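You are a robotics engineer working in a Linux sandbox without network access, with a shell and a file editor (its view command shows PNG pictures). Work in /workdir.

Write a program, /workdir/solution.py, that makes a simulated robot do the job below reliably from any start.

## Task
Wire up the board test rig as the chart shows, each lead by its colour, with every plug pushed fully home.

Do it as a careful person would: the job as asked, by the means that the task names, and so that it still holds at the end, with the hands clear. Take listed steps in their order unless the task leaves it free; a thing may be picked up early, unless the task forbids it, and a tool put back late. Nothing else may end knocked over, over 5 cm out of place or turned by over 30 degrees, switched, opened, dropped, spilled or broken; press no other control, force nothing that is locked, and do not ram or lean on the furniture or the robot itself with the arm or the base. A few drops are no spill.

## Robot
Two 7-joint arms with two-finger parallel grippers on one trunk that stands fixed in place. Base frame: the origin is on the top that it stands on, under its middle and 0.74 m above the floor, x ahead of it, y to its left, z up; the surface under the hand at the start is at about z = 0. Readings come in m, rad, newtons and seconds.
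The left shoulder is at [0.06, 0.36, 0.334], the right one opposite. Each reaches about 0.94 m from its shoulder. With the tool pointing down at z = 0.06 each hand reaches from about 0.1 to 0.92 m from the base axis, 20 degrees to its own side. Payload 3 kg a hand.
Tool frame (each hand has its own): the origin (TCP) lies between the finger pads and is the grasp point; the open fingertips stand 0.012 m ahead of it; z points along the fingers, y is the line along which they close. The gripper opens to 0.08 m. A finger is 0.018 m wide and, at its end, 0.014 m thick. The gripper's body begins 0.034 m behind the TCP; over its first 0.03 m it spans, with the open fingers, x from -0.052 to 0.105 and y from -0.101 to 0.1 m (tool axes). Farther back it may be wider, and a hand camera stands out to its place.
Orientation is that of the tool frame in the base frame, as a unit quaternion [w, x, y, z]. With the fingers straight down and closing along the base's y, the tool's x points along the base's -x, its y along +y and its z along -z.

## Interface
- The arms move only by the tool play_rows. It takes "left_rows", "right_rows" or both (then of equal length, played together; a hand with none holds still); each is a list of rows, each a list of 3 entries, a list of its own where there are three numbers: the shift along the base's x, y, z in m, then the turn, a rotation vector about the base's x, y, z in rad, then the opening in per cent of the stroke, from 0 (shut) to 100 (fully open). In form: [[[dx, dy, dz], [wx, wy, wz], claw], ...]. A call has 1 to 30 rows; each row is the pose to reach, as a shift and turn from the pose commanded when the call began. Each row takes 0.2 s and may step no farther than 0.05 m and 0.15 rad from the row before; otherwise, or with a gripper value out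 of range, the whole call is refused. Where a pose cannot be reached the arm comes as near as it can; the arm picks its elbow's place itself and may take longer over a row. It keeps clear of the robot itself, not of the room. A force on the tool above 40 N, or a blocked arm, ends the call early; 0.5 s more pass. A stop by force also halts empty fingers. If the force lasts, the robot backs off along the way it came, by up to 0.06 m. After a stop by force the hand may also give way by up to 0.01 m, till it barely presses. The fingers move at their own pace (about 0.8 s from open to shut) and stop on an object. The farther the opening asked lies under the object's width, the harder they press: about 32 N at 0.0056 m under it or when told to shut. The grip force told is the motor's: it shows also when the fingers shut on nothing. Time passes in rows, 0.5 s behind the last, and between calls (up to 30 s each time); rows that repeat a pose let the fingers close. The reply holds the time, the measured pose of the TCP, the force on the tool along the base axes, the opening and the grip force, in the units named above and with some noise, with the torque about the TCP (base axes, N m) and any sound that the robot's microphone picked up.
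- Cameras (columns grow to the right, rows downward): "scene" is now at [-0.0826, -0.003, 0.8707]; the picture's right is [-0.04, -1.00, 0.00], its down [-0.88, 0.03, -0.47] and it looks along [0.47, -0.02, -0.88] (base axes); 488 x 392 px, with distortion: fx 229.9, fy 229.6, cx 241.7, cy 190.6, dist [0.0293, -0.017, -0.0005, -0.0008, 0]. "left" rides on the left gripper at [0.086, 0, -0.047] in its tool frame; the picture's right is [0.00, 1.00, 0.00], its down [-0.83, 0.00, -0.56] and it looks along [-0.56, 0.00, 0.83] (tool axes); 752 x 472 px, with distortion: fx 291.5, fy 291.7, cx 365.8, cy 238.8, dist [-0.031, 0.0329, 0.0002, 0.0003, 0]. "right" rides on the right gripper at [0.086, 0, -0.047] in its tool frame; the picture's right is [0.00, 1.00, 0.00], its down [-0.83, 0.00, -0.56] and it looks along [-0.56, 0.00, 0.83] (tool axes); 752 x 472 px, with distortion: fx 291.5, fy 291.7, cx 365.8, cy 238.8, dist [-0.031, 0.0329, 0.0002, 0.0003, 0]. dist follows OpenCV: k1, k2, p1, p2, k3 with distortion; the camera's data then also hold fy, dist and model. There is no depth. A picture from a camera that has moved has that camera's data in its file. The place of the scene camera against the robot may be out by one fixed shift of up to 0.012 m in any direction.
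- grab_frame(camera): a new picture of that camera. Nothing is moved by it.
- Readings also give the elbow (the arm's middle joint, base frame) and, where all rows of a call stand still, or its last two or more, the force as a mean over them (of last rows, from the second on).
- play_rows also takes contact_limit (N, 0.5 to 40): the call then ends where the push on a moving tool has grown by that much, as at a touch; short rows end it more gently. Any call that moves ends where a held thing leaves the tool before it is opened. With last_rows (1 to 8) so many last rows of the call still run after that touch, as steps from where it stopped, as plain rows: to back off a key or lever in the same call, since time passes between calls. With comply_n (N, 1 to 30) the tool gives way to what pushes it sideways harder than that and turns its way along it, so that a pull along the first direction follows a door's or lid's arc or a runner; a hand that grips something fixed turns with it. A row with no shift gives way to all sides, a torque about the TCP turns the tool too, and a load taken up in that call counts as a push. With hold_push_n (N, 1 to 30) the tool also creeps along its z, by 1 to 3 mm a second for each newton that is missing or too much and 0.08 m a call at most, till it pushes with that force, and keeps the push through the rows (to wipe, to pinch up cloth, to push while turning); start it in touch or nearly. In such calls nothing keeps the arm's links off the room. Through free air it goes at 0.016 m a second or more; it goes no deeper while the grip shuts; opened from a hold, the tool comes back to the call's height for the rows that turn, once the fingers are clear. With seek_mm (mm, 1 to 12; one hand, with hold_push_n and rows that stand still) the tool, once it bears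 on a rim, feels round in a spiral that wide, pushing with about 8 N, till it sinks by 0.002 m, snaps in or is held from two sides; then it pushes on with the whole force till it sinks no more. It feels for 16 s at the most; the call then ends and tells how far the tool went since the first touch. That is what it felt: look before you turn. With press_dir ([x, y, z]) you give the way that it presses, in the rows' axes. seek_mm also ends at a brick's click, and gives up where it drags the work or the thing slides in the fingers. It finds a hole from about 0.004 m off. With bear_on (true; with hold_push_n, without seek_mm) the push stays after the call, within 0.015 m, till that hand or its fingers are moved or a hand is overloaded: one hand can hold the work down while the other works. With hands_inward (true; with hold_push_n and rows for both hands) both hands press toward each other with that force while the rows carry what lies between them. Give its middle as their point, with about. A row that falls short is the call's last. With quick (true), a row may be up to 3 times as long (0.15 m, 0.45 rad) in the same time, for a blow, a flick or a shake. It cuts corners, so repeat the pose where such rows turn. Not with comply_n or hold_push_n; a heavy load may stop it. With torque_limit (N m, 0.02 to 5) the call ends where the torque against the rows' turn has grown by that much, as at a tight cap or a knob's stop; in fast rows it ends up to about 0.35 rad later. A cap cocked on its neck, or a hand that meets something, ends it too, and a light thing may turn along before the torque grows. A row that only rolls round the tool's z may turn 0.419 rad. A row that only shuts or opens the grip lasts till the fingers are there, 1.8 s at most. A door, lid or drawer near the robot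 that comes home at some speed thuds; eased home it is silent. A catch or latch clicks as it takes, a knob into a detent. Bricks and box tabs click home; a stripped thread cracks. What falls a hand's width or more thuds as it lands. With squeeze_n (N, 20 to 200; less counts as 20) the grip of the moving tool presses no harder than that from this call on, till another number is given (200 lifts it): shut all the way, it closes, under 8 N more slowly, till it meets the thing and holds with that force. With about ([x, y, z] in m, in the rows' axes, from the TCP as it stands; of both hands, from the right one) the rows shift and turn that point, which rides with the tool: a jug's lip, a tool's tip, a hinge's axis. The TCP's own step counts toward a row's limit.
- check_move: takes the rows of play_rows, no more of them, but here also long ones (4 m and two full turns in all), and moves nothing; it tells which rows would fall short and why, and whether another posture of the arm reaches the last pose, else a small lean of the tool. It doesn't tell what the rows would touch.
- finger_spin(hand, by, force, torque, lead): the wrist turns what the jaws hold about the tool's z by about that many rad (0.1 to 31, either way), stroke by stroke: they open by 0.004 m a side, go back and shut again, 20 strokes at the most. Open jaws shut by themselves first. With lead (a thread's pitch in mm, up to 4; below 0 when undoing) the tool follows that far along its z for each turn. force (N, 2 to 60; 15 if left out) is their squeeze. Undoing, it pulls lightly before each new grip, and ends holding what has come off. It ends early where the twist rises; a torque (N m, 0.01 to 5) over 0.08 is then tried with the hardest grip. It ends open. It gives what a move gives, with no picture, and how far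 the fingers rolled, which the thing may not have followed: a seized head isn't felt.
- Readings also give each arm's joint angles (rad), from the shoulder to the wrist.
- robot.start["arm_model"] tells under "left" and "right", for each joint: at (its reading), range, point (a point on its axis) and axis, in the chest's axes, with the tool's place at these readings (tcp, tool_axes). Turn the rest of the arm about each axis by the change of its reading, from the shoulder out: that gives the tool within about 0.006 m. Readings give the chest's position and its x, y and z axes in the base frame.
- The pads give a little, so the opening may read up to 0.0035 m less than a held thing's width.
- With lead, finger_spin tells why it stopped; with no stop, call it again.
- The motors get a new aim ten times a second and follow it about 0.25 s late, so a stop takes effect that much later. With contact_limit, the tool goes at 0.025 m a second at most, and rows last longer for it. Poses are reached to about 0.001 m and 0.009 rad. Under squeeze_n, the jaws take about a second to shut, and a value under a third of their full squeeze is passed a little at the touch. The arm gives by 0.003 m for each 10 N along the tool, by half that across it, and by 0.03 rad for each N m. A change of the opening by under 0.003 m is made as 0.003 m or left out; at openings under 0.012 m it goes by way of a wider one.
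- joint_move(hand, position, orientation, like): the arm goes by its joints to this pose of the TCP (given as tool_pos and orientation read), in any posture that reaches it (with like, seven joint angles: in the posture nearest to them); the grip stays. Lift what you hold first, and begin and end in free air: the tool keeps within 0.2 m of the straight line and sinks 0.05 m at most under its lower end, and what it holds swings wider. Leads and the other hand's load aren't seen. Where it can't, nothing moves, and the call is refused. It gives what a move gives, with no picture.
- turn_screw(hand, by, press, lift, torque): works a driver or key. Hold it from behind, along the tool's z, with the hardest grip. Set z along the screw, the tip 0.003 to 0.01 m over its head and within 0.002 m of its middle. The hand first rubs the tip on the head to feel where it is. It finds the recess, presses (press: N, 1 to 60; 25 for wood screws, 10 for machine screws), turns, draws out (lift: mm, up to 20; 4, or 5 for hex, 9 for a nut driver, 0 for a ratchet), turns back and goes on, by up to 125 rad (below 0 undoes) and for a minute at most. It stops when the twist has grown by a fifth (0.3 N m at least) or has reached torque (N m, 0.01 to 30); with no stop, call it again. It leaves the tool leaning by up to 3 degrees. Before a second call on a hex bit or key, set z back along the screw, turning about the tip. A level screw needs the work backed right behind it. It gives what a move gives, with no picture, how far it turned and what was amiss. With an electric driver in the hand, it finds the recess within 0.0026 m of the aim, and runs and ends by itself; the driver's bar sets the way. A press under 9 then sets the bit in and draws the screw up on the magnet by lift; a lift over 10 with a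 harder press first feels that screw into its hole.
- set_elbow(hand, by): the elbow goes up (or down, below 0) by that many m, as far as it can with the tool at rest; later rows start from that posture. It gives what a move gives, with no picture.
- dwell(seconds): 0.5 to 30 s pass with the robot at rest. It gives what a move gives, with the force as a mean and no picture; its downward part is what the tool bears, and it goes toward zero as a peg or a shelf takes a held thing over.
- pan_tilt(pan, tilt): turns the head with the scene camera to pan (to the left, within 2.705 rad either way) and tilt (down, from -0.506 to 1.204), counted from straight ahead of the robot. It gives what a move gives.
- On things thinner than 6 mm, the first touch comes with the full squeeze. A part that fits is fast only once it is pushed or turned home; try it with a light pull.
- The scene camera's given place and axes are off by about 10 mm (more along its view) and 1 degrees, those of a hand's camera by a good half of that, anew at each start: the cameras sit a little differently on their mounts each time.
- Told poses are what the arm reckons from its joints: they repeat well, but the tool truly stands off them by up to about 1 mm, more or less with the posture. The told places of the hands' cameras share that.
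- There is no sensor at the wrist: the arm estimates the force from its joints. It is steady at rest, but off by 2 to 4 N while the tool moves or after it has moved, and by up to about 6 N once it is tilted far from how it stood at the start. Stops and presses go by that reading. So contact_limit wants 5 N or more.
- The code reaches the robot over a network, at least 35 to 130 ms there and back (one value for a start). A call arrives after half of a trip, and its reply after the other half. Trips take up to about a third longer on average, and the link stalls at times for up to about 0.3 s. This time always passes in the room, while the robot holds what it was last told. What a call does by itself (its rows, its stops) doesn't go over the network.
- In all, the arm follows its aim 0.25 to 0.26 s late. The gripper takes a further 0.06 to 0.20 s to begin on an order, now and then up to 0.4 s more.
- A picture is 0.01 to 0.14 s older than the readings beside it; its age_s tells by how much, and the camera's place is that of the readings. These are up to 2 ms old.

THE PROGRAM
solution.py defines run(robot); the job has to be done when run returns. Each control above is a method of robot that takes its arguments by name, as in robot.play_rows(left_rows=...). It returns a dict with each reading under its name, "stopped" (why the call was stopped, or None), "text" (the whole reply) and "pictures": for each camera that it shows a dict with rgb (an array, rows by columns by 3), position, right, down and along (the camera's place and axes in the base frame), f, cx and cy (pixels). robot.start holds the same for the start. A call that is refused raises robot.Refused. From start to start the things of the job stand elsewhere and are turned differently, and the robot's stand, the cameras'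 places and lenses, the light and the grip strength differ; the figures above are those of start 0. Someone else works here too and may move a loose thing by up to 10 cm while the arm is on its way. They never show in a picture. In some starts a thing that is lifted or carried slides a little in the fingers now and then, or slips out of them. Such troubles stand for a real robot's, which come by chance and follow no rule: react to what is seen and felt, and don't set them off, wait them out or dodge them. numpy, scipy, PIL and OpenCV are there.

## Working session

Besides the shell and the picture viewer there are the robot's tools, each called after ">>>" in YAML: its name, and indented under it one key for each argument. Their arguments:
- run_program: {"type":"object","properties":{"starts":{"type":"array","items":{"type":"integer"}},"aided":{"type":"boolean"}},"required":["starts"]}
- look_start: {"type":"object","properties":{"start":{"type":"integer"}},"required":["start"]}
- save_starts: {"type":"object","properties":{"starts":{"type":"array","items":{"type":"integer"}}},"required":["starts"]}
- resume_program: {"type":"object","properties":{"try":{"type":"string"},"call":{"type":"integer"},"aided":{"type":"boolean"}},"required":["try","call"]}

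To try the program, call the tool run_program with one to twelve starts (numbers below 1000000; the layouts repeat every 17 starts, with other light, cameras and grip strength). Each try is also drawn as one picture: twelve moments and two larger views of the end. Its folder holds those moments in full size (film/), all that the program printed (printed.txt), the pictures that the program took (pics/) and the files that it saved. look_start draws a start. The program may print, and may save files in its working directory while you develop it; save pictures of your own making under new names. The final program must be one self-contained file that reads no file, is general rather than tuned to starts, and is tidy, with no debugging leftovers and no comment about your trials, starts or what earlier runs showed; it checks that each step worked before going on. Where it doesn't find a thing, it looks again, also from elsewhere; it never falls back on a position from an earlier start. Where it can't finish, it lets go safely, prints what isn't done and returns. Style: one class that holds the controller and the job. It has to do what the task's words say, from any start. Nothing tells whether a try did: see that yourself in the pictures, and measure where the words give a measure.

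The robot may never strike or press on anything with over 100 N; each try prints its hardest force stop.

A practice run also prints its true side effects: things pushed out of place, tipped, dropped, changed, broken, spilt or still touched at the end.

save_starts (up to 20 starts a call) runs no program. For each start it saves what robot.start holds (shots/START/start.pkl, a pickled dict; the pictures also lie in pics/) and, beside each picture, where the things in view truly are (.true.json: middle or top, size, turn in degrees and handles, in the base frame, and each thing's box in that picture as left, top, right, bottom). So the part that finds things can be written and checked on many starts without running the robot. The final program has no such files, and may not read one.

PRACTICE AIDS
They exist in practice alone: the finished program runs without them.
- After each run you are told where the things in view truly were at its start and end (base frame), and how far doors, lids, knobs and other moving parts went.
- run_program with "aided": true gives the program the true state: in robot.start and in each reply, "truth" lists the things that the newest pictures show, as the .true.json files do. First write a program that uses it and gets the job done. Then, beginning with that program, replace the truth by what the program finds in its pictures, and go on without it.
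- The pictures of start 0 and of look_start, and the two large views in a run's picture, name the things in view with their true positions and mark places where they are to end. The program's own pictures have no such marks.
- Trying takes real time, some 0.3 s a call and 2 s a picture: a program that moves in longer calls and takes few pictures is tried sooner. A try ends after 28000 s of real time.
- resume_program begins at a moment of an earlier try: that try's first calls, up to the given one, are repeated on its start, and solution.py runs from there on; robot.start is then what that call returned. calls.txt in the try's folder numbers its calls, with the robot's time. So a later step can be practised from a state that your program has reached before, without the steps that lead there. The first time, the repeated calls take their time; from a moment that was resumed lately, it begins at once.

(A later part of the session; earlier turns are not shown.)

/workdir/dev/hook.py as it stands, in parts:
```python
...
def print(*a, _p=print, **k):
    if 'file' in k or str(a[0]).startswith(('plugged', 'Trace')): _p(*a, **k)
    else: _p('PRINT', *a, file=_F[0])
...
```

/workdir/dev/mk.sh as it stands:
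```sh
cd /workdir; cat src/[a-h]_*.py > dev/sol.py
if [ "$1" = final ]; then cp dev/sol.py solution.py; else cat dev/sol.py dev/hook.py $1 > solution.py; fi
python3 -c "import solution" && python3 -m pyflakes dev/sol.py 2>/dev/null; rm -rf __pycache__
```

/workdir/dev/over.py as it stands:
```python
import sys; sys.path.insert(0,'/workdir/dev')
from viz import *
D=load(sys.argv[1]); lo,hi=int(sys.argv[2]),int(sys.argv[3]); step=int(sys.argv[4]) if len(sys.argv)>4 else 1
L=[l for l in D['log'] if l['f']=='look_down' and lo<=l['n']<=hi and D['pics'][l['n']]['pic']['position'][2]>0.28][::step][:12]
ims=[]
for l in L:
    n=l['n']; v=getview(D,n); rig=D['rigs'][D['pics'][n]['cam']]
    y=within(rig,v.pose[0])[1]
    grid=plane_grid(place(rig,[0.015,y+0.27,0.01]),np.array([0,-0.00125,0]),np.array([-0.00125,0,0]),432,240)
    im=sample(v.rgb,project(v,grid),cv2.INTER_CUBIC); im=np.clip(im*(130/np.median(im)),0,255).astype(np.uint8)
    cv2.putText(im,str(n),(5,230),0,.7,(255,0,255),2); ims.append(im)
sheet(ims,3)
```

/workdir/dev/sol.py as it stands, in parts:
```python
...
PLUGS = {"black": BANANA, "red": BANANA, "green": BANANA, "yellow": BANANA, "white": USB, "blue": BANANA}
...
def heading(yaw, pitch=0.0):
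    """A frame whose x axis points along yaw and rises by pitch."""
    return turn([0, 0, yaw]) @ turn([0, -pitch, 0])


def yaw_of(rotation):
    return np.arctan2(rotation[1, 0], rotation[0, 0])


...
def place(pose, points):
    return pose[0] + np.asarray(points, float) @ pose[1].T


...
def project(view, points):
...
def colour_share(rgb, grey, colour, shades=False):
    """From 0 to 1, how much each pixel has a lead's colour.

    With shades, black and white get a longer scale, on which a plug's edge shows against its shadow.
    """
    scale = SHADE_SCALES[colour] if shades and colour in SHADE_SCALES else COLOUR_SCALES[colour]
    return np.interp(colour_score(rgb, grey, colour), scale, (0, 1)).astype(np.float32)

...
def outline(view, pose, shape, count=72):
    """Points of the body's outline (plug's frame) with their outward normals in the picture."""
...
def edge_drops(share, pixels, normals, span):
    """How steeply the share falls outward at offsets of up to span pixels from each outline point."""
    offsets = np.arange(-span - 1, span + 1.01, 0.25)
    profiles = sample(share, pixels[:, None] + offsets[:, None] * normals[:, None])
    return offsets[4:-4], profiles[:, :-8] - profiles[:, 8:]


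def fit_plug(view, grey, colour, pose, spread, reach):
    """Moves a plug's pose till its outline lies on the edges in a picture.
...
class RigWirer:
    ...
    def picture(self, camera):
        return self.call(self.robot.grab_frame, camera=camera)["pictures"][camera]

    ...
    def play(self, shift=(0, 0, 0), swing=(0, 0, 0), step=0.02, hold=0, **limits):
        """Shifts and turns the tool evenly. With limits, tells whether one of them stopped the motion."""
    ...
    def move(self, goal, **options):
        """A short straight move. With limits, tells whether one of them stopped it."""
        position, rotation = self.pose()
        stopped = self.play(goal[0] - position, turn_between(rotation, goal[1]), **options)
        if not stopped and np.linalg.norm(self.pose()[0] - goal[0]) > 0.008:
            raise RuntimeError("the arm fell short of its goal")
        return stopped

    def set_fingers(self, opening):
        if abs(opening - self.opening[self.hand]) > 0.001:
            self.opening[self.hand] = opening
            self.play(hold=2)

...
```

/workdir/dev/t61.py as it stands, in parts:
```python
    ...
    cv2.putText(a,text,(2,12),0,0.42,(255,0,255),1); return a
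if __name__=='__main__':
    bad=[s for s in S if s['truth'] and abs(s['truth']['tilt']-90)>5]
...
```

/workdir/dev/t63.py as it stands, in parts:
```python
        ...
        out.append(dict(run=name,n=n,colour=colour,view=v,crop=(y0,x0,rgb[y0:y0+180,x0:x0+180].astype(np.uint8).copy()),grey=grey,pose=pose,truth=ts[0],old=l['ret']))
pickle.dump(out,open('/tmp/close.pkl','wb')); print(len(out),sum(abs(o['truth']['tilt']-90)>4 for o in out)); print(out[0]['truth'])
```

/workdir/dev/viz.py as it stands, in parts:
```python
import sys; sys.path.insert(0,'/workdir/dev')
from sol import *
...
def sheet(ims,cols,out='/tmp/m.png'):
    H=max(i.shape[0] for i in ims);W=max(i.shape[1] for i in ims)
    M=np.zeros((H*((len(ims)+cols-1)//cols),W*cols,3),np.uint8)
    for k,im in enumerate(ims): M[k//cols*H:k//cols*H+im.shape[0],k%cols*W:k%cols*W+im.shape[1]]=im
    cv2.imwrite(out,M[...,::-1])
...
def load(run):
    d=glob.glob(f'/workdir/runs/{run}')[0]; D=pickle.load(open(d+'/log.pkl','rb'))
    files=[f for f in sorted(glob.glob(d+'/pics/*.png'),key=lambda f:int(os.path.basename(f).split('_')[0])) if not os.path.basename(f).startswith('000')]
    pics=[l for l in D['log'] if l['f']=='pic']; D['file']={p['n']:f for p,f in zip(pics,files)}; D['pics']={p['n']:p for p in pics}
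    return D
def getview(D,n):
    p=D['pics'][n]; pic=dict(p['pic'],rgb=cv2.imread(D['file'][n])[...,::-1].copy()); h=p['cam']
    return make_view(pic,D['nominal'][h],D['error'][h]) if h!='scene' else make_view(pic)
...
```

```bash
cd /workdir; cat > dev/t64.py <<'EOF'
import sys; sys.path.insert(0,'/workdir/dev')
from viz import *
from multiprocessing import Pool
S=pickle.load(open('/tmp/close.pkl','rb'))
def view_of(s):
    v=SimpleNamespace(**vars(s['view'])); y0,x0,c=s['crop']; v.rgb=c; v.lens=v.lens.copy(); v.lens[0,2]-=x0; v.lens[1,2]-=y0; return v
def pitch(p): return np.degrees(np.arcsin(p[1][2,0]))
def resting(pose,shape,p):
    R=heading(yaw_of(pose[1]),p); mid=place(pose,[-0.014,0,0]); mid[2]=shape.half_height+0.012*abs(p)
    return mid+0.014*R[:,0],R
def support(v,s,pose):
    sh=PLUGS[s['colour']]; share=colour_share(v.rgb,s['grey'],s['colour'],True); pts,nm=outline(v,pose,sh)
    off,dr=edge_drops(share,project(v,place(pose,pts)),nm,1.0); return np.sqrt(np.maximum(dr.max(1),0)).mean()
def one(s):
    v=view_of(s); sh=PLUGS[s['colour']]; res=[]
    for p in (0,-0.15,-0.3,0.2,0.4):
        pose,f=fit_plug(v,s['grey'],s['colour'],resting(s['pose'],sh,p),[0.002,0.003,0.0005,0.05,float(sys.argv[1]),0.06],10.0)
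        res.append((pitch(pose),f.mean(),support(v,s,pose),place(pose,[-0.014,0,0])))
    return res
if __name__=='__main__':
    with Pool(2) as P: R=P.map(one,S)
    pickle.dump(R,open('/tmp/R.pkl','wb'))
    for s,r in zip(S,R):
        t=s['truth']['tilt']-90; b=max(r,key=lambda x:x[1])
        if abs(t)>4 or abs(b[0]-t)>5: print(s['run'][-11:],s['n'],s['colour'],'T%+d'%t,' '.join('%+.0f/%.2f/%.2f'%x[:3] for x in r))
EOF
time OMP_NUM_THREADS=1 python3 dev/t64.py 0.08
```

```text
013_start14 281 white T+0 +3/0.83/0.62 -4/0.87/0.64 -15/0.97/0.68 +3/0.83/0.62 +24/0.45/0.42
013_start8 364 white T+0 +3/0.83/0.66 -2/0.86/0.68 -14/0.97/0.71 +3/0.83/0.65 +23/0.42/0.43
014_start16 142 white T+0 +3/0.64/0.65 -2/0.68/0.63 -7/0.68/0.63 +7/0.69/0.63 +12/0.58/0.58
015_start1 138 yellow T-1 +4/0.97/0.79 +2/0.90/0.78 -13/0.62/0.53 +3/0.84/0.77 +18/0.56/0.45
015_start1 478 green T-20 -15/0.56/0.54 -22/0.61/0.60 -23/0.62/0.59 +3/0.41/0.45 +19/0.42/0.40
015_start1 528 green T-23 +3/0.40/0.43 -9/0.48/0.51 -22/0.51/0.56 +8/0.39/0.41 +22/0.25/0.29
015_start1 537 green T-23 +2/0.43/0.44 -10/0.50/0.52 -22/0.67/0.64 +9/0.35/0.38 +22/0.23/0.28
015_start1 782 green T-23 -4/0.54/0.53 -17/0.64/0.63 -18/0.69/0.61 +7/0.45/0.42 +20/0.28/0.28
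015_start1 902 white T+0 +4/0.86/0.69 -3/0.89/0.70 -14/0.97/0.74 +3/0.88/0.69 +22/0.49/0.47
015_start1 1019 white T+0 -0/0.70/0.57 -5/0.76/0.60 -9/0.76/0.61 +3/0.64/0.58 +14/0.53/0.45
015_start12 681 green T-19 -6/0.75/0.80 -10/0.71/0.78 -14/0.65/0.77 +1/0.63/0.65 +17/0.32/0.37
015_start12 794 black T+1 +3/0.73/0.61 -2/0.87/0.66 -7/0.84/0.65 +9/0.94/0.75 +21/0.68/0.62
015_start12 906 white T+0 +5/0.81/0.57 +0/0.84/0.58 -15/0.94/0.64 +4/0.81/0.57 +21/0.49/0.35
015_start12 952 green T-6 -1/0.83/0.75 -3/0.86/0.75 -8/0.88/0.76 -1/0.84/0.75 +14/0.62/0.60
015_start12 999 green T-2 +4/1.00/0.89 +2/1.00/0.89 -11/0.66/0.66 +3/1.00/0.89 +13/0.55/0.57
015_start14 142 yellow T+0 +2/0.83/0.86 -2/0.83/0.83 -14/0.84/0.73 +0/0.83/0.81 +22/0.58/0.50
015_start14 255 white T+0 +3/0.91/0.65 -3/0.88/0.66 -15/0.97/0.69 +2/0.88/0.65 +23/0.48/0.44
015_start14 289 white T+0 +4/0.83/0.60 -2/0.84/0.62 -14/0.97/0.67 +4/0.80/0.59 +24/0.42/0.40
015_start14 429 green T-12 -8/1.00/0.87 -11/0.97/0.87 -12/0.92/0.86 -2/0.78/0.73 +19/0.54/0.52
015_start14 466 black T+0 +5/0.63/0.54 -5/0.55/0.45 -13/0.42/0.42 +4/0.63/0.52 +24/0.42/0.32
015_start2 76 green T+0 +5/1.00/0.90 +1/0.98/0.89 -9/0.81/0.78 +5/0.92/0.91 +10/0.69/0.69
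015_start2 241 white T+0 +4/0.57/0.57 -1/0.59/0.59 -16/0.67/0.64 +5/0.56/0.55 +22/0.31/0.37
015_start3 167 white T+0 +5/0.92/0.70 -3/0.91/0.72 -14/0.97/0.73 +4/0.92/0.70 +22/0.63/0.50
016_start24 270 white T+0 +3/0.80/0.66 -2/0.81/0.69 -15/0.90/0.75 +4/0.77/0.65 +21/0.40/0.39
016_start24 338 white T+0 -1/0.50/0.43 -8/0.53/0.43 -18/0.61/0.50 +8/0.46/0.36 +20/0.45/0.32
016_start24 391 green T+0 +6/0.78/0.73 +2/0.71/0.71 -11/0.60/0.60 +6/0.75/0.73 +8/0.78/0.71
016_start24 420 green T-5 -2/1.00/0.92 -4/1.00/0.92 -8/0.98/0.92 -3/0.98/0.92 +16/0.69/0.72
016_start29 199 blue T+0 +5/1.00/0.89 +2/1.00/0.90 -8/0.98/0.86 +5/1.00/0.89 +6/1.00/0.89
016_start29 217 white T+0 +5/0.92/0.69 -2/0.92/0.69 -13/0.97/0.72 +3/0.92/0.69 +16/0.77/0.59
016_start29 241 white T+0 +5/0.89/0.73 -3/0.89/0.73 -14/0.92/0.74 +4/0.91/0.72 +21/0.60/0.52
016_start29 510 black T-7 -1/0.76/0.60 -3/0.69/0.59 -20/0.48/0.36 -1/0.63/0.54 +21/0.45/0.35
016_start33 214 white T+0 +4/0.53/0.50 +1/0.53/0.50 -16/0.61/0.56 +7/0.48/0.46 +22/0.28/0.26
016_start33 246 white T+0 +4/0.76/0.61 -1/0.78/0.61 -15/0.94/0.72 +4/0.72/0.59 +24/0.34/0.35
017_start18 131 green T+0 +6/1.00/0.91 +0/0.97/0.88 -10/0.82/0.79 +5/1.00/0.91 +8/0.78/0.83
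017_start18 264 yellow T-11 -3/0.78/0.79 -9/0.90/0.88 -11/0.89/0.87 +2/0.70/0.68 +20/0.50/0.46
017_start18 306 yellow T-16 -5/0.68/0.72 -15/0.89/0.87 -16/0.85/0.86 +4/0.57/0.59 +18/0.48/0.46
017_start41 145 green T-8 -4/0.98/0.93 -6/0.98/0.94 -9/0.86/0.91 -1/0.88/0.89 +19/0.56/0.57
017_start41 225 black T+0 -4/0.68/0.62 -13/0.79/0.65 -13/0.66/0.44 +3/0.67/0.53 +27/0.47/0.36
017_start41 367 red T+0 +5/0.80/0.77 -1/0.78/0.77 -9/0.77/0.76 +5/0.78/0.76 +19/0.65/0.71
017_start41 698 blue T-20 -10/0.84/0.80 -15/1.00/0.89 -16/0.98/0.88 -2/0.66/0.66 +18/0.51/0.48
017_start41 712 blue T-19 -10/0.86/0.87 -14/1.00/0.90 -15/0.97/0.90 -5/0.78/0.70 +21/0.43/0.48
017_start41 773 blue T-19 -13/0.94/0.91 -15/1.00/0.92 -17/0.97/0.91 +4/0.58/0.64 +18/0.45/0.45
017_start46 79 white T+0 +5/0.92/0.77 +0/0.89/0.78 -14/0.94/0.79 +4/0.92/0.77 +17/0.65/0.56
017_start48 146 red T-3 +4/1.00/0.89 +0/1.00/0.89 -7/0.98/0.88 +4/1.00/0.88 +18/0.80/0.77
017_start48 234 white T+0 +4/0.83/0.56 -4/0.84/0.58 -14/0.89/0.62 +3/0.80/0.56 +25/0.38/0.34
017_start48 316 green T-36 +7/0.25/0.29 +2/0.25/0.30 -8/0.24/0.32 +13/0.23/0.27 +21/0.20/0.25
017_start48 367 green T+0 -6/0.67/0.69 -11/0.77/0.78 -14/0.85/0.79 +0/0.60/0.68 +18/0.45/0.48
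017_start48 885 black T+0 -4/0.63/0.48 -2/0.72/0.55 -6/0.89/0.50 +4/0.63/0.50 +22/0.51/0.46
018_start51 62 black T+0 -0/0.46/0.52 -8/0.49/0.52 -10/0.50/0.50 +9/0.61/0.54 +22/0.48/0.37
018_start51 168 blue T+0 +5/1.00/0.94 +1/1.00/0.94 -8/0.98/0.90 +4/1.00/0.94 +6/1.00/0.93
018_start51 399 yellow T-8 -5/0.92/0.85 -7/0.90/0.85 -11/0.90/0.83 -1/0.84/0.79 +20/0.60/0.52
018_start58 89 black T+0 +6/0.59/0.62 +1/0.59/0.62 -11/0.60/0.57 +6/0.64/0.62 +10/0.62/0.63
018_start58 513 yellow T-9 -6/0.87/0.89 -8/0.84/0.87 -11/0.81/0.83 +1/0.67/0.72 +21/0.50/0.49
018_start58 605 yellow T-6 -5/0.81/0.75 -10/0.83/0.73 -14/0.81/0.73 -5/0.83/0.75 +20/0.48/0.49
018_start58 704 black T+0 -6/0.46/0.51 -5/0.39/0.34 -14/0.56/0.39 +16/0.56/0.42 +22/0.48/0.37
022_start20 61 black T+0 +6/0.69/0.78 +1/0.69/0.71 -12/0.67/0.65 +4/0.68/0.67 +24/0.62/0.63
022_start20 275 white T+0 +5/0.88/0.74 -2/0.84/0.74 -14/0.90/0.78 +4/0.88/0.74 +20/0.54/0.53
022_start20 305 white T+0 +5/0.78/0.62 -3/0.79/0.65 -15/0.95/0.74 +6/0.73/0.60 +21/0.51/0.38
022_start20 336 green T+0 -1/0.56/0.65 -8/0.71/0.70 -13/0.73/0.71 -2/0.61/0.70 +19/0.42/0.44
022_start20 389 green T-1 -1/0.92/0.93 -5/0.92/0.92 -9/0.95/0.91 +1/0.86/0.87 +26/0.49/0.53
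022_start20 654 black T+0 -3/0.82/0.64 -9/0.87/0.67 -13/0.61/0.49 +8/0.62/0.54 +27/0.48/0.38
022_start31 182 white T+23 -9/0.47/0.46 -12/0.49/0.49 -19/0.53/0.49 +23/0.48/0.55 +25/0.60/0.67
022_start31 243 white T+24 -10/0.48/0.45 -14/0.54/0.50 -19/0.52/0.47 +24/0.48/0.51 +21/0.55/0.62
022_start31 301 white T+23 -12/0.42/0.40 -15/0.52/0.51 -19/0.48/0.46 +21/0.51/0.51 +18/0.66/0.62
022_start31 352 white T+0 +1/0.81/0.65 -3/0.83/0.67 -17/0.92/0.76 +5/0.75/0.62 +24/0.38/0.42
022_start31 683 red T+0 -9/0.37/0.38 -17/0.47/0.46 -23/0.48/0.47 +8/0.25/0.20 +22/0.20/0.17
022_start31 785 green T-6 -4/0.76/0.79 -8/0.81/0.79 -13/0.83/0.76 -3/0.70/0.76 +10/0.59/0.64
022_start31 978 white T+12 +3/0.77/0.68 -2/0.78/0.70 -5/0.84/0.70 +20/0.80/0.66 +19/0.80/0.67
022_start31 1037 white T+0 +4/0.81/0.67 -1/0.83/0.68 -15/0.94/0.75 +3/0.81/0.67 +22/0.42/0.45
022_start35 341 yellow T+0 -5/0.79/0.74 -9/0.82/0.77 -12/0.84/0.76 +1/0.71/0.71 +6/0.67/0.65
022_start63 421 white T+0 +4/0.89/0.70 -0/0.84/0.69 -14/0.90/0.73 +3/0.88/0.69 +24/0.45/0.44
022_start63 511 green T-9 -7/1.00/0.90 -8/0.85/0.88 -11/0.82/0.86 -1/0.71/0.75 +19/0.50/0.49
real	0m16.528s
user	0m31.560s
sys	0m0.115s
```

```bash
cd /workdir; cat dev/res.py; cat /tmp/ex.py | head -40; awk '/#302 /,/#312 /' runs/017_start18/notes.txt | cut -c1-220;  awk '/#176 /,/#178 /' runs/022_start31/notes.txt | cut -c1-220
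```

```text
# usage: res.py RUN call body.py  -> /tmp/ex.py (state of the run at that call + the experiment's body)
import sys; sys.path.insert(0,'/workdir/dev')
from viz import *
import re
run,call=sys.argv[1],int(sys.argv[2]); D=load(run)
st=[l for l in D['log'] if l['f']=='call' and l['n']<=call][-1]
plugged={}
T=open(glob.glob('/workdir/runs/'+run)[0]+'/notes.txt').read(); T=T[:T.index('   #%d '%call)]
for blk in T.split('> carry_out')[1:]:
    m=re.match(r' \(PLUG \w <(\w+) .*?> >(.*?) <at',blk)
    if m and 'snap' in blk.replace('not snap',''): plugged[m.group(2)]=m.group(1)
L=lambda d:'{'+', '.join('%r: tuple(map(np.array, %r))'%(k,[np.asarray(x).tolist() for x in v]) for k,v in d.items())+'}'
s=f'''
def _exp(self):
    self.wiring = CHART; self.hand = {st['hand']!r}; self.plugged = {plugged!r}
    self.rigs = {L(D['rigs'])}
    self.nominal = {L(D['nominal'])}
    self.mount_error = {{k: np.array(v) for k, v in { {k:v.tolist() for k,v in D['error'].items()}!r}.items()}}
'''+''.join('    '+l for l in open(sys.argv[3]))+'''RigWirer.run = _exp
_i = RigWirer.__init__
def _init(self, robot):
    robot.start = dict(robot.start, pictures={h: dict(right=[1, 0, 0], down=[0, 1, 0], along=[0, 0, 1], position=[0, 0, 0]) for h in HANDS}); _i(self, robot)
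RigWirer.__init__ = _init
'''
open('/tmp/ex.py','w').write(s); print(st['hand'],plugged)

def _exp(self):
    self.wiring = CHART; self.hand = 'left'; self.plugged = {'current meter A': 'red', 'supply +': 'red'}
    self.rigs = {'left': tuple(map(np.array, [[0.4700232432794564, -0.017831566553942985, 0.0], [[0.9999999992352753, 3.910817578156945e-05, 0.0], [-3.910817578156945e-05, 0.9999999992352753, 0.0], [0.0, 0.0, 1.0]]])), 'right': tuple(map(np.array, [[0.4694610794138962, -0.01797349091674269, 0.0], [[0.9999954087241628, 0.0030302690630722973, 0.0], [-0.0030302690630722973, 0.9999954087241628, 0.0], [0.0, 0.0, 1.0]]]))}
    self.nominal = {'left': tuple(map(np.array, [[0.08559999999999995, -0.0008000000000000229, -0.0484], [[-7.108216115813554e-05, -0.8277328793283586, -0.5611223355259629], [0.9999984486611347, -0.0010464158770889867, 0.0014169294745448036], [-0.0017600064346537936, -0.5611213643166664, 0.8277316696156749]]])), 'right': tuple(map(np.array, [[0.08589982820017178, -0.00017179982820017536, -0.047199999999999964], [[0.0014928818009653786, -0.8274846908677935, -0.5614862934064908], [0.9999976395139399, 0.0003489204139989729, 0.002144579467501878], [-0.0015786926477570629, -0.5614881696295804, 0.8274832584986522]]]))}
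    self.mount_error = {k: np.array(v) for k, v in {'left': [0.0025830341202290174, 0.0014583931029696707, -0.0015338771274241202, -0.0019541058325396104, -0.0054201496800335425, -0.008466205557392626], 'right': [-0.000892316412279817, 0.0032039255799576104, -0.007608204923851124, -0.001510894089150289, -0.00531312871275321, 0.002406873451021384]}.items()}
    self.opening[self.hand] = 0.021
    globals()['LANDING'] = ((0.02, 0.02, 0.0, 0, 0), (0.02, 0.02, 0.06, 0, 0), (0.07, 0.025, 0.15, 0, 0), (0.11, 0.035, 0.25, 0, 0), (0.09, 0.07, 0.32, 0, 0))
    def show():
        self.look_down(place(self.rig, [-0.1, -0.15, 0]))
        print('plugged', [(t['centre'], t['yaw'], t['tilt']) for t in _ST.truth if 'white test' in t['name']])
    self.survey()
    self.attempt(self.lift_lead, 'white', -0.16)
    show()
    for k in range(3):
        if self.free_sockets('white'): self.attempt(self.plug_one, 'white'); show()
RigWirer.run = _exp
_i = RigWirer.__init__
def _init(self, robot):
    robot.start = dict(robot.start, pictures={h: dict(right=[1, 0, 0], down=[0, 1, 0], along=[0, 0, 1], position=[0, 0, 0]) for h in HANDS}); _i(self, robot)
RigWirer.__init__ = _init
   #302 PIC
= look_down <black [343.4 255.2   4.7] yaw 16 c1.94> <yellow [352.9 110.    7.2] yaw 5 c1.91> <yellow [303.8 108.1   7.8] yaw 112 c1.55>
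= locate <black [343.4 255.2   4.7] yaw 16 c1.94> <yellow [352.9 110.    7.2] yaw 5 c1.91> <yellow [303.8 108.1   7.8] yaw 112 c1.55>
= next_step PLUG r <yellow [352.9 110.    7.2] yaw 5 c1.91> >current meter COM <at [-21.   0.] yaw 0.0 tilt 0.28 b0 l0 h0> land None cost -3.0
> carry_out (PLUG r <yellow [352.9 110.    7.2] yaw 5 c1.91> >current meter COM <at [-21.   0.] yaw 0.0 tilt 0.28 b0 l0 h0> land None cost -3.0)
> take (<yellow [352.9 110.    7.2] yaw 5 c1.91>, <at [-21.   0.] yaw 0.0 tilt 0.28 b0 l0 h0>)
   #303 joint r t648  -> [355.1 109.3 138. ] F [ 2.4 -1.5  0.7] g20.3 q [ 1.5  0.3 -0.5  2.3  0.1  0.5  0.9]   
   #304 joint r t649  -> [346.2 109.  135. ] F [ 2.1 -1.7  1.1] g20.3 q [ 1.7  0.3 -0.6  2.3 -0.1  0.4  1.1]   
   #305 play_ r t650 [ -0.3   0.3 -73.8] -> [345.3 109.7  61.4] F [ 0.  -0.6  0.6] g20.3 q    
   #306 PIC
= fit [366.8 111.3   7.1] e[-0.   0.3  5.5] -> [367.1 111.5   6. ] e[-2.7  1.7  7. ] 39/63
   #307 play_ r t652 [  1.   -0.8 -26.9] -> [346.9 109.2  34.1] F [ 1.6 -0.5  3.3] g20.3 q    
   #308 play_ r t654 [ -0.6  -0.3 -18.9] -> [345.9 108.9  15.7] F [ 1.8 -0.7  1.6] g20.3 q    
   #309 play_ r t655 [0. 0. 0.] -> [345.9 108.9  15.6] F [ 1.8 -0.8  1.6] g11.2 q    
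  truth [(array([353., 110.,   9.]), 6.0, 74), (array([302., 110.,   7.]), 113.0, 90)]
   #310 play_ r t659 [ 0.   0.  79.4] -> [345.8 108.7  94.5] F [ 1.5 -0.3 -0.7] g11.2 q [ 1.6  0.4 -0.5  2.3 -0.1  0.3  1.1]   
> aim (<yellow [352.9 110.    7.2] yaw 5 c1.91>, current meter COM, [-17.6   0.   15. ] e[-179.8  -15.9  180. ])
   #311 play_ r t662 [ 54.5 -15.7   0.1] -> [400.1  92.7  94.9] F [ 0.4 -1.4  1. ] g11.2 q [ 1.5  0.5 -0.5  2.3 -0.   0.3  1.1]   
   #312 play_ r t663 [ 23.2   0.3 -17.3] -> [423.8  93.2  78. ] F [1.6 0.1 0.3] g11.2 q    
   #176 joint l t358  -> [461.5 229.9 448.8] F [-0.3  1.1 -0.2] g23.9 q [ 2.2  1.  -2.3  2.3  0.8  1.5 -0.4]   
   #177 joint l t360  -> [419.9 199.9 349.9] F [ 0.9  0.7 -0.5] g23.9 q [ 2.4  1.  -2.2  2.5  0.8  1.4 -0.2]   
> carry_out (PLUG l <white [ 328.5 -196.2    5.8] yaw 2 c1.77> >jig USB <at [-21.   0.] yaw 0.0 tilt 0.25 b0 l0 h0> land None cost -1.3)
> take (<white [ 328.5 -196.2    5.8] yaw 2 c1.77>, <at [-21.   0.] yaw 0.0 tilt 0.25 b0 l0 h0>)
   #178 joint l t361  -> [379.1  34.9 261. ] F [0.1 1.3 1. ] g23.9 q [ 2.6  0.9 -1.8  2.5  0.9  1.1  0.2]   
```

```bash
cd /workdir; awk '/#305 /{exit} /REFUSED/{n++} END{print n+0}' runs/017_start18/notes.txt; sed -n 303,305p runs/017_start18/calls.txt; cat > /tmp/body.py <<'EOF'
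def show(tag):
    self.picture(self.hand); p=self.pose()[0]
    print('plugged', tag, 'z%.1f'%(p[2]*1000), 'F',self.force, 'g%.1f'%(self.gap*1000), [(np.array(t['centre'])*1000, t['yaw']+90, t['tilt']-90) for t in _ST.truth if 'yellow test' in t['name'] and np.linalg.norm(np.array(t['centre'][:2])-p[:2])<0.025])
self.opening[self.hand]=0.021
R=self.pose()[1]; base=np.array([0.3462,0.1093,0.0152])
for high,squeeze in ((0.003,200),(0.0045,200),(0.0045,20)):
    self.move((base+[0,0,0.02],R)); self.move((base+[0,0,high],R),step=0.003,hold=2)
    self.opening[self.hand]=0.0; self.play(hold=2,squeeze_n=squeeze); self.play(hold=3); show('grip')
    for k in range(4):
        self.play([0,0,-0.002],step=0.001,hold=2,contact_limit=30); show('press')
    self.play([0,0,0.03],step=0.005,hold=2,squeeze_n=200); show('up')
    self.play([0,0,-0.03],step=0.003,contact_limit=6); self.set_fingers(0.021); show('open')
EOF
python3 dev/res.py 017_start18 305 /tmp/body.py; sh dev/mk.sh /tmp/ex.py
```

```text
0
303 647.7 s joint_move
304 648.8 s joint_move
305 650.4 s play_rows
right {'jig USB': 'white', 'flash unit USB': 'white', 'voltage meter COM': 'green', 'supply +': 'red', 'current meter A': 'red'}
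```

>>> resume_program:
  try: "017_start18"
  call: 305
  aided: true

```text
start 18: the program ran to its end; ended at 707 s after 54 calls; force stops 0; side effects: none; picture: runs/023_start18/film.png
truly, at the start (base frame, m): black rig lead middle [0.225, 0.242, 0.003]; black test plug middle [0.332, 0.295, 0.006], turned -74.0 degrees; black test plug middle [0.344, 0.255, 0.006], turned -74.0 degrees; red rig lead middle [0.21, 0.069, 0.003]; red test plug middle [0.326, 0.1, 0.006], turned -85.0 degrees; red test plug middle [0.33, 0.058, 0.006], turned -85.0 degrees; green rig lead middle [0.316, 0.014, 0.003]; green test plug middle [0.421, 0.07, 0.006], turned -72.0 degrees; green test plug middle [0.434, 0.03, 0.006], turned -72.0 degrees; yellow rig lead middle [0.317, -0.115, 0.005]; yellow test plug middle [0.41, -0.041, 0.006], turned -65.0 degrees; yellow test plug middle [0.432, -0.075, 0.006], turned -61.0 degrees; white rig lead middle [0.319, -0.128, 0.003]; white test plug middle [0.439, -0.127, 0.005], turned -105.0 degrees; white test plug middle [0.425, -0.169, 0.005], turned -91.0 degrees; blue rig lead middle [0.234, -0.248, 0.003]
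truly, at the end (base frame, m): black rig lead middle [0.225, 0.243, 0.003]; black test plug middle [0.332, 0.295, 0.006], turned -75.0 degrees; black test plug middle [0.344, 0.255, 0.006], turned -74.0 degrees; red rig lead middle [0.343, 0.248, 0.021]; red test plug middle [0.456, 0.311, 0.04], turned -90.0 degrees; green rig lead middle [0.333, -0.189, 0.021]; green test plug middle [0.43, -0.125, 0.006], turned -67.0 degrees; green test plug middle [0.458, -0.185, 0.04], turned -90.0 degrees; yellow rig lead middle [0.288, 0.021, 0.007]; yellow test plug middle [0.355, 0.11, 0.009], turned -83.0 degrees; yellow test plug middle [0.3, 0.109, 0.006], turned 23.0 degrees; white rig lead middle [0.351, -0.167, 0.029]; white test plug middle [0.455, -0.09, 0.04], turned -90.0 degrees; white test plug middle [0.455, -0.257, 0.041], turned -90.0 degrees
plugged grip z17.9 F [ 1.9 -1.2  1.2] g11.5 [(array([353., 110.,   9.]), 8.0, -16)]
plugged press z18.0 F [ 0.9 -2.8  6.3] g11.5 [(array([353., 110.,   9.]), 7.0, -16)]
plugged press z17.6 F [ 0.9 -2.6 10. ] g11.2 [(array([353., 110.,   9.]), 7.0, -15)]
plugged press z17.5 F [ 0.5 -3.1 12.3] g11.2 [(array([353., 110.,   9.]), 6.0, -14)]
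plugged press z16.0 F [-0.6 -4.5 16.1] g11.2 [(array([353., 110.,   8.]), 6.0, -11)]
plugged up z40.2 F [ 2.1 -2.1  1.1] g11.2 [(array([353., 109.,  33.]), 6.0, -12)]
plugged open z15.8 F [ 1.8 -2.   0.9] g21.1 [(array([353., 110.,   9.]), 7.0, -17)]
plugged grip z19.3 F [ 1.8 -1.3  0.9] g11.1 [(array([353., 110.,   9.]), 7.0, -17)]
plugged press z19.2 F [ 0.9 -2.9  5.8] g11.1 [(array([354., 110.,   9.]), 7.0, -16)]
plugged press z19.2 F [-0.  -4.8 10.9] g11.1 [(array([354., 111.,   9.]), 6.0, -16)]
plugged press z19.0 F [-0.5 -4.1 14.5] g11.1 [(array([354., 111.,   9.]), 6.0, -16)]
plugged press z17.5 F [-1.1 -4.8 15.5] g11.1 [(array([354., 111.,   9.]), 6.0, -13)]
plugged up z41.3 F [ 1.1 -1.9  0.7] g11.1 [(array([354., 110.,  32.]), 6.0, -13)]
plugged open z17.7 F [ 0.7 -0.6  1.8] g21.1 [(array([353., 111.,   9.]), 7.0, -16)]
plugged grip z20.5 F [ 1.8 -0.8  2.1] g11.5 [(array([353., 110.,   9.]), 7.0, -16)]
plugged press z20.2 F [ 1.1 -2.3  6.4] g11.5 [(array([353., 111.,   9.]), 7.0, -15)]
plugged press z19.1 F [ 0.2 -3.2  7.7] g11.4 [(array([353., 111.,   9.]), 6.0, -13)]
plugged press z17.2 F [-0.9 -2.5  8.4] g11.4 [(array([353., 111.,   8.]), 6.0, -8)]
plugged press z15.6 F [ 0.3 -1.4  8.4] g11.4 [(array([353., 111.,   7.]), 6.0, -5)]
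plugged up z42.8 F [ 1.7 -0.7  0.9] g10.9 [(array([354., 110.,  34.]), 6.0, -5)]
plugged open z15.5 F [ 1.8 -0.3  0.7] g21.0 [(array([355., 110.,   9.]), 7.0, -15)]
plugged 5 t 706.5 calls 54
```

```bash
cd /workdir; awk '/#329 /,/#341 /' runs/022_start20/notes.txt | cut -c1-200; echo ...; awk '/#484 /,/#508 /' runs/022_start20/notes.txt | cut -c1-250 | grep -v "^PRINT\|^!!\|^> let_go"; python3 dev/over.py 022_start20 50 520 2
```

```text
   #329 joint r t666  -> [437.6  47.3 150.8] F [ 0.  -1.4  0.2] g24.9 q [ 1.8  0.9 -1.2  1.9  1.   1.4  0.1]   
   #330 PIC
= look_down <green [358.9  81.1   6.1] yaw 30 c1.96> <green [385.9  12.7   8.6] yaw 21 c1.93> <yellow [382.4 135.2   5.1] yaw 9 c1.97> <yellow [382.6 -19.9   7.3] yaw -1 c1.88>
= locate <green [358.9  81.1   6.1] yaw 30 c1.96> <green [385.9  12.7   8.6] yaw 21 c1.93> <yellow [382.4 135.2   5.1] yaw 9 c1.97> <yellow [382.6 -19.9   7.3] yaw -1 c1.88>
> carry_out (PLUG r <green [385.9  12.7   8.6] yaw 21 c1.93> >jig GND <at [-21.   0.] yaw 0.0 tilt 0.25 b0 l6 h0> land None cost -2.8)
> take (<green [385.9  12.7   8.6] yaw 21 c1.93>, <at [-21.   0.] yaw 0.0 tilt 0.25 b0 l6 h0>)
   #331 joint r t671  -> [425.8  40.3 147.2] F [-0.2 -0.4 -0.4] g24.9 q [ 1.7  0.6 -1.   2.1  0.7  1.1  0.2]   
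   #332 joint r t672  -> [414.1  32.8 144.1] F [-0.7 -1.2 -0.4] g24.9 q [ 1.6  0.4 -0.8  2.2  0.5  0.8  0.3]   
   #333 joint r t673  -> [390.9  17.3 138.2] F [ 0.6  0.2 -1. ] g24.9 q [ 1.4  0.2 -0.6  2.5  0.1  0.4  0.5]   
   #334 joint r t674  -> [379.4  10.  134.2] F [ 0.1 -0.1  1.2] g24.9 q [ 1.3  0.2 -0.4  2.6 -0.3  0.2  0.8]   
   #335 play_ r t676 [  0.    0.2 -73.1] -> [379.4  10.1  60.8] F [-1.6  0.8 -0.2] g20.7 q    
   #336 PIC
= fit [399.   17.7   8.6] e[ 3.   0.1 21. ] -> [395.9  16.1   9.6] e[ 1.4  3.2 21.2] 40/63
   #337 play_ r t677 [ -3.   -1.6 -26.4] -> [376.7   8.   35. ] F [0.2 0.7 0.7] g20.7 q    
   #338 play_ r t679 [ -0.3   0.5 -19.9] -> [376.1   9.7  25.4] F [-0.5  0.6 -0.2] g20.7 q   STOP stopped in row 6 (right hand): the force on the tool changed by as much as was asked; the commanded po
!! take RuntimeError('something lies under the hand')
!! carry_out RuntimeError('something lies under the hand')
PRINT Trouble: something lies under the hand
> let_go ()
   #339 play_ r t688 [  0.    0.  224.6] -> [376.    8.9 250. ] F [-2.4  0.  -0.7] g20.7 q [ 1.3 -0.2 -0.4  2.5 -0.4  0.6  0.8]   
> locate (green)
   #340 joint r t690  -> [412.9  32.1 190.1] F [ 0.3 -1.7 -0.4] g20.7 q [ 1.2  0.2 -0.4  2.2  0.2  0.8  0.5]   
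   #341 joint r t691  -> [437.2  47.  149.8] F [-0.1 -1.9 -0.8] g20.7 q [ 1.2  0.4 -0.4  2.   0.5  1.1  0.5]   
...
   #484 joint r t984  -> [368.3 -39.  149.6] F [-1.1 -0.8  0.7] g14.6 q [ 2.   0.5 -1.3  2.3  0.8  1.1  0.2]   
   #485 PIC
= look_down <yellow [369.4 -64.5   5.3] yaw -163 c1.86>
   #486 joint r t986  -> [434.1 -64.4 150. ] F [-0.9 -0.3 -0.4] g14.6 q [ 1.7  0.5 -1.2  2.2  0.7  1.2  0.1]   
   #487 PIC
= look_down <yellow [406.1 -48.5   6.9] yaw -169 c1.71>
= locate <yellow [406.1 -48.5   6.9] yaw -169 c1.71>
   #488 joint r t989  -> [ 397.6 -114.6  185.1] F [ 0.  -0.3 -1.2] g14.8 q [ 2.1  0.7 -1.6  2.4  0.8  1.3 -0. ]   
   #489 joint r t990  -> [ 343.5 -189.1  239. ] F [ 2.5  2.2 -2.7] g15.4 q [ 2.4  0.9 -2.   2.6  0.8  1.5 -0.2]   
   #490 PIC
= look_down <blue [ 382.6 -366.7    6. ] yaw -13 c1.96> <blue [ 380.9 -314.6    5.9] yaw -3 c1.95>
   #491 joint r t993  -> [343.    0.4 239.2] F [ 0.4 -2.2 -1.5] g14.6 q [ 2.3  0.9 -1.7  2.2  1.   1.6  0.1]   
   #492 joint r t995  -> [343.4 189.9 240.2] F [-1.1 -1.4 -1.2] g14.8 q [ 2.   0.9 -1.3  1.7  1.   1.6  0.5]   
   #493 PIC
= look_down <black [376.7 422.4   5.4] yaw 19 c2.00> <black [376.3 366.    5.4] yaw 3 c1.99> <yellow [456.2 288.6   6.1] yaw 41 c1.76>
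= next_action (black, None, False)
> locate (black)
   #494 joint r t998  -> [464.9  27.2 377.6] F [ -1.2   2.1 -29.5] g15.0 q [ 2.1  1.  -1.8  1.9  0.9  1.6  0.1]  STOP stopped (right hand): the force on the tool passed its limit at 45 N (the readings are from after the stop); the commanded pose is 
> locate (black)
   #495 joint r t999  -> [471.   21.2 376.9] F [ -4.3   1.8 -27.3] g15.0 q [ 2.1  1.  -1.8  1.9  0.9  1.6  0.1]  STOP stopped (right hand): the force on the tool passed its limit at 45 N (the readings are from after the stop); the commanded pose is 
> locate (black)
   #496 joint r t1000  -> [476.4  16.1 376.9] F [ -2.6   1.6 -27.7] g15.0 q [ 2.1  1.  -1.8  1.9  0.9  1.6  0.1]  STOP stopped (right hand): the force on the tool passed its limit at 47 N (the readings are from after the stop); the commanded pose is 
> locate (black)
   #497 joint r t1001  -> [481.1  12.6 378.2] F [ -2.5   1.8 -25.9] g15.0 q [ 2.1  1.  -1.8  1.9  0.9  1.5  0.1]  STOP stopped (right hand): the force on the tool passed its limit at 45 N (the readings are from after the stop); the commanded pose is 
> locate (black)
   #498 joint r t1002  -> [485.2   6.8 378.4] F [ -3.4   3.9 -27.2] g15.2 q [ 2.1  1.  -1.8  1.9  0.9  1.5  0.1]  STOP stopped (right hand): the force on the tool passed its limit at 44 N (the readings are from after the stop); the commanded pose is 
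> locate (black)
   #499 joint r t1003  -> [490.9   2.  378.6] F [ -5.1   4.  -29.7] g15.4 q [ 2.1  1.  -1.8  1.9  0.9  1.5  0. ]  STOP stopped (right hand): the force on the tool passed its limit at 47 N (the readings are from after the stop); the commanded pose is 
= next_action (blue, None, False)
> locate (blue)
   #500 joint r t1005  -> [ 465.4 -185.1  254.1] F [ 1.2 -1.1 -1.6] g14.8 q [ 2.   1.  -1.8  2.3  0.9  1.4 -0.3]   
   #501 joint r t1006  -> [ 443.4 -336.5  146.7] F [-0.1 12.7 -5.4] g16.5 q [ 1.6  0.9 -1.5  2.5  0.9  1.3 -0.6]   
   #502 PIC
= look_down <blue [ 380.7 -313.4    6.5] yaw -3 c1.96> <blue [ 382.3 -365.6    6.3] yaw -13 c1.92>
= locate <blue [ 380.7 -313.4    6.5] yaw -3 c1.96> <blue [ 382.3 -365.6    6.3] yaw -13 c1.92>
> carry_out (PLUG r <blue [ 382.3 -365.6    6.3] yaw -13 c1.92> >voltage meter V <at [-21.   0.] yaw 0.0 tilt 0.43 b0 l0 h0> land None cost 0.1)
> take (<blue [ 382.3 -365.6    6.3] yaw -13 c1.92>, <at [-21.   0.] yaw 0.0 tilt 0.43 b0 l0 h0>)
   #503 joint r t1010  -> [ 398.5 -348.4  135.4] F [ 2.6 24.2 -7.5] g17.5 q [ 2.1  0.8 -1.7  2.9  1.4  0.7 -0.7]   
   #504 joint r t1012  -> [ 388.2 -351.9  134. ] F [ 4.5 28.2 -8.2] g18.1 q [ 2.2  0.6 -1.7  3.   1.5  0.4 -0.7]   
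   #505 joint r t1014  -> [ 377.5 -354.5  132.7] F [ 4.  33.1 -9.8] g18.4 q [ 2.2  0.4 -1.7  2.9  2.   0.1 -1.2]   
   #506 play_ r t1015 [ -2.   -9.5 -70.9] -> [ 373.8 -373.4   63.9] F [-0.8  3.  -1.1] g21.5 q  thud  
   #507 play_ r t1021 [  0.    0.  186.1] -> [ 373.8 -373.1  186.5] F [-0.9  0.5 -2. ] g21.5 q [ 2.8  0.2 -2.7  2.7  2.9 -0.3 -2.5]   
> locate (blue)
   #508 joint r t1024  -> [ 385.2 -367.5  180.1] F [-0.4  1.2 -2.3] g21.5 q [ 2.3  0.9 -1.9  3.   1.3  0.6 -0.6]   
```

View /tmp/m.png

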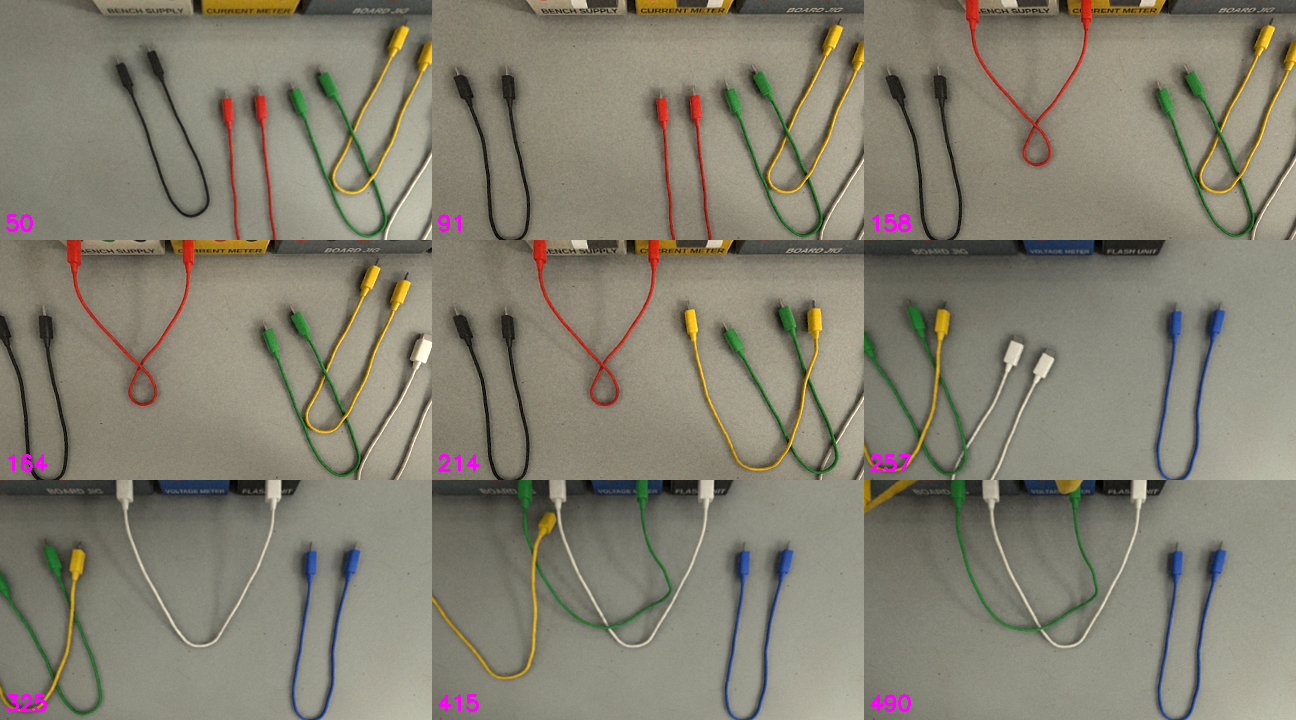

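```bash
cd /workdir; awk '/#444 /,/#484 /' runs/022_start20/notes.txt | cut -c1-190 | grep -v "^PRINT\|^!!\|^> let_go\|joint"; python3 - <<'EOF'
import sys; sys.path.insert(0,'/workdir/dev')
from viz import *
D=load('022_start20')
ims=[]
for k in [m for m in sorted(D['pics']) if 440<=m<=503][:9]:
    v=getview(D,k); im=cv2.resize(v.rgb.astype(np.uint8),None,fx=0.7,fy=0.7,interpolation=cv2.INTER_AREA); cv2.putText(im,str(k),(5,30),0,.8,(255,0,255),2); ims.append(im)
sheet(ims,3)
EOF
```

```text
   #445 PIC
= look_down <yellow [427.5 -73.6   6.5] yaw -0 c1.94>
= locate <yellow [427.5 -73.6   6.5] yaw -0 c1.94>
= laying_pose (0.645, [268.6  -3.7  12.3] e[180.   0. 180.])
= laying_pose (0.667, [268.6  -3.7  12.3] e[180.   0. 180.])
> carry_out (FETCH r <yellow [427.5 -73.6   6.5] yaw -0 c1.94> >-4 <at [-120.1   20.8] yaw -0.3 tilt 0.00 b0 l0 h0> land None cost -0.2)
> take (<yellow [427.5 -73.6   6.5] yaw -0 c1.94>, <at [-120.1   20.8] yaw -0.3 tilt 0.00 b0 l0 h0>)
   #447 play_ r t897 [  0.2  -0.3 -76.6] -> [321.5 -53.   57.9] F [-1.4  0.2  0. ] g16.0 q    
   #448 play_ r t898 [ -0.    0.6 -25.4] -> [321.7 -51.8  32.8] F [-0.2 -2.2 -1.1] g16.0 q    
   #449 play_ r t900 [ -0.2  -0.6 -20.5] -> [321.4 -52.4  12.2] F [-5.8 -9.  24.9] g16.0 q    
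   #450 play_ r t901 [0. 0. 0.] -> [321.4 -52.3  12.6] F [-0.9  0.  -0.7] g2.3 q    
  truth [(array([458.,  54.,  40.]), 0.0, 91), (array([428., -73.,  12.]), -7.0, 64)]
   #451 play_ r t904 [-43.3  12.2   3. ] -> [278.3 -40.1  15.4] F [ 0.9  1.8 -0.5] g2.3 q    
   #452 play_ r t908 [ 0.   0.  79.6] -> [278.  -40.3  94.9] F [-0.3 -1.3 -2.8] g2.3 q [ 1.1  0.1 -0.2  2.8  0.   0.3  1.2]   
> lay_down (FETCH r <yellow [427.5 -73.6   6.5] yaw -0 c1.94> >-4 <at [-120.1   20.8] yaw -0.3 tilt 0.00 b0 l0 h0> land None cost -0.2)
= laying_pose (0.667, [268.6  -3.7  12.3] e[180.   0. 180.])
   #453 play_ r t910 [20.4 24.4  0.1] -> [298.8 -16.3  95.1] F [-0.6  1.4 -1.2] g2.3 q [ 1.1  0.1 -0.1  2.7  0.1  0.3  1. ]   
   #454 play_ r t911 [ 9.8 12.6 -0.1] -> [308.   -4.1  94.4] F [-2.9 -0.1 -0.5] g2.3 q [ 1.1  0.2 -0.1  2.6  0.1  0.4  0.9]   
   #455 play_ r t912 [  0.6   0.4 -42.1] -> [309.3  -2.6  52.5] F [ 1.2 -0.4 -2.1] g2.3 q    
   #456 play_ r t915 [-40.7  -1.1 -40.2] -> [267.8  -4.7  12.3] F [ 0.7 -0.4  0.7] g2.3 q    
   #457 play_ r t921 [0. 0. 0.] -> [267.8  -3.9  12.1] F [ 1.2  0.5 -0.8] g15.2 q    
   #458 play_ r t931 [  0.    0.  237.9] -> [269.4  -3.8 247.3] F [ 4.3  0.4 -8.8] g15.0 q [ 1.2 -0.3 -0.2  2.6 -0.1  0.8  1.1]   
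> locate (yellow)
   #460 PIC
= look_down <yellow [308.2 -56.8   7.9] yaw 137 c1.50>
   #462 PIC
= look_down <yellow [381.8 -54.8   6.2] yaw -166 c1.65>
   #464 PIC
= look_down <yellow [426.9 -75.2   6.7] yaw -24 c1.71>
= locate <yellow [426.9 -75.2   6.7] yaw -24 c1.71>
= laying_pose (0.625, [288.6  -5.3  12.3] e[180.   0. 180.])
= laying_pose (0.646, [298.6  -5.3  13.8] e[180.   11.5 180. ])
> carry_out (FETCH r <yellow [426.9 -75.2   6.7] yaw -24 c1.71> >-5 <at [-92.2  12.6] yaw -0.7 tilt 0.20 b0 l0 h0> land None cost 0.0)
> take (<yellow [426.9 -75.2   6.7] yaw -24 c1.71>, <at [-92.2  12.6] yaw -0.7 tilt 0.20 b0 l0 h0>)
   #467 play_ r t944 [  0.2   0.  -74.8] -> [360.9 -32.1  60. ] F [-0.4 -0.5 -1.2] g22.2 q    
   #468 play_ r t945 [ -0.3   0.3 -26. ] -> [360.6 -30.9  33.5] F [0.2 0.4 0.2] g22.2 q    
   #469 play_ r t947 [  0.   -0.9 -19.7] -> [360.6 -32.3  14.5] F [ 0.5 -0.6 -0.8] g22.2 q    
   #470 play_ r t953 [0. 0. 0.] -> [360.6 -32.4  14.4] F [-0.4 -0.4 -0.5] g2.9 q    
  truth [(array([458.,  54.,  40.]), 0.0, 89), (array([462., -43.,  26.]), 76.0, 10)]
   #471 play_ r t954 [-17.5  17.6   3. ] -> [342.9 -14.7  17.1] F [ 0.6 -0.2 -0.8] g2.9 q    
   #472 play_ r t955 [-14.3  -0.    2. ] -> [328.7 -14.8  19. ] F [-0.1 -1.1 -1.3] g2.9 q    
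   #473 play_ r t959 [ 0.  0. 76.] -> [329.1 -15.3  95.3] F [-0.3  0.7 -2.4] g2.9 q [ 2.3  0.6 -1.2  2.5  0.7  0.7  1.6]   
> lay_down (FETCH r <yellow [426.9 -75.2   6.7] yaw -24 c1.71> >-5 <at [-92.2  12.6] yaw -0.7 tilt 0.20 b0 l0 h0> land None cost 0.0)
= laying_pose (0.646, [298.6  -5.3  13.8] e[180.   11.5 180. ])
   #474 play_ r t960 [ 2.4  2.5 -0.1] -> [331.  -12.6  95.1] F [ 0.3 -0.2 -1.9] g2.7 q [ 2.2  0.6 -1.2  2.5  0.7  0.5  1.3]   
   #475 play_ r t962 [2.9 2.3 0. ] -> [333.3  -9.3  95.5] F [-0.1  0.3 -1.7] g2.7 q [ 2.2  0.5 -1.1  2.6  0.6  0.4  1.1]   
   #476 play_ r t963 [ 2.9  1.5 -0.4] -> [336.6  -8.5  95.1] F [-0.3  0.3 -0.9] g2.7 q [ 2.1  0.5 -1.   2.6  0.6  0.4  0.9]   
   #477 play_ r t964 [ 2.   3.2 -0.1] -> [338.6  -4.7  94.7] F [-0.2  1.  -1.1] g2.7 q [ 2.   0.4 -0.9  2.6  0.5  0.2  0.6]   
   #478 play_ r t965 [  0.   -0.6 -40.9] -> [338.7  -5.9  53.8] F [-1.3 -0.7 -1.1] g2.7 q    
   #479 play_ r t968 [-40.1   0.6 -40. ] -> [298.5  -5.4  13.6] F [0.8 0.4 0.4] g2.7 q    
   #480 play_ r t969 [0. 0. 0.] -> [298.6  -5.3  13.7] F [ 0.5  0.6 -0.2] g14.6 q    
   #481 play_ r t979 [  0.    0.  236.3] -> [299.   -5.8 249.1] F [ 1.5  0.4 -4.5] g14.8 q [ 2.9  1.  -1.8  2.6  1.   1.   0.3]   
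> locate (yellow)
   #483 PIC
= look_down <yellow [304.1 -38.7   6.3] yaw 125 c1.56>
```

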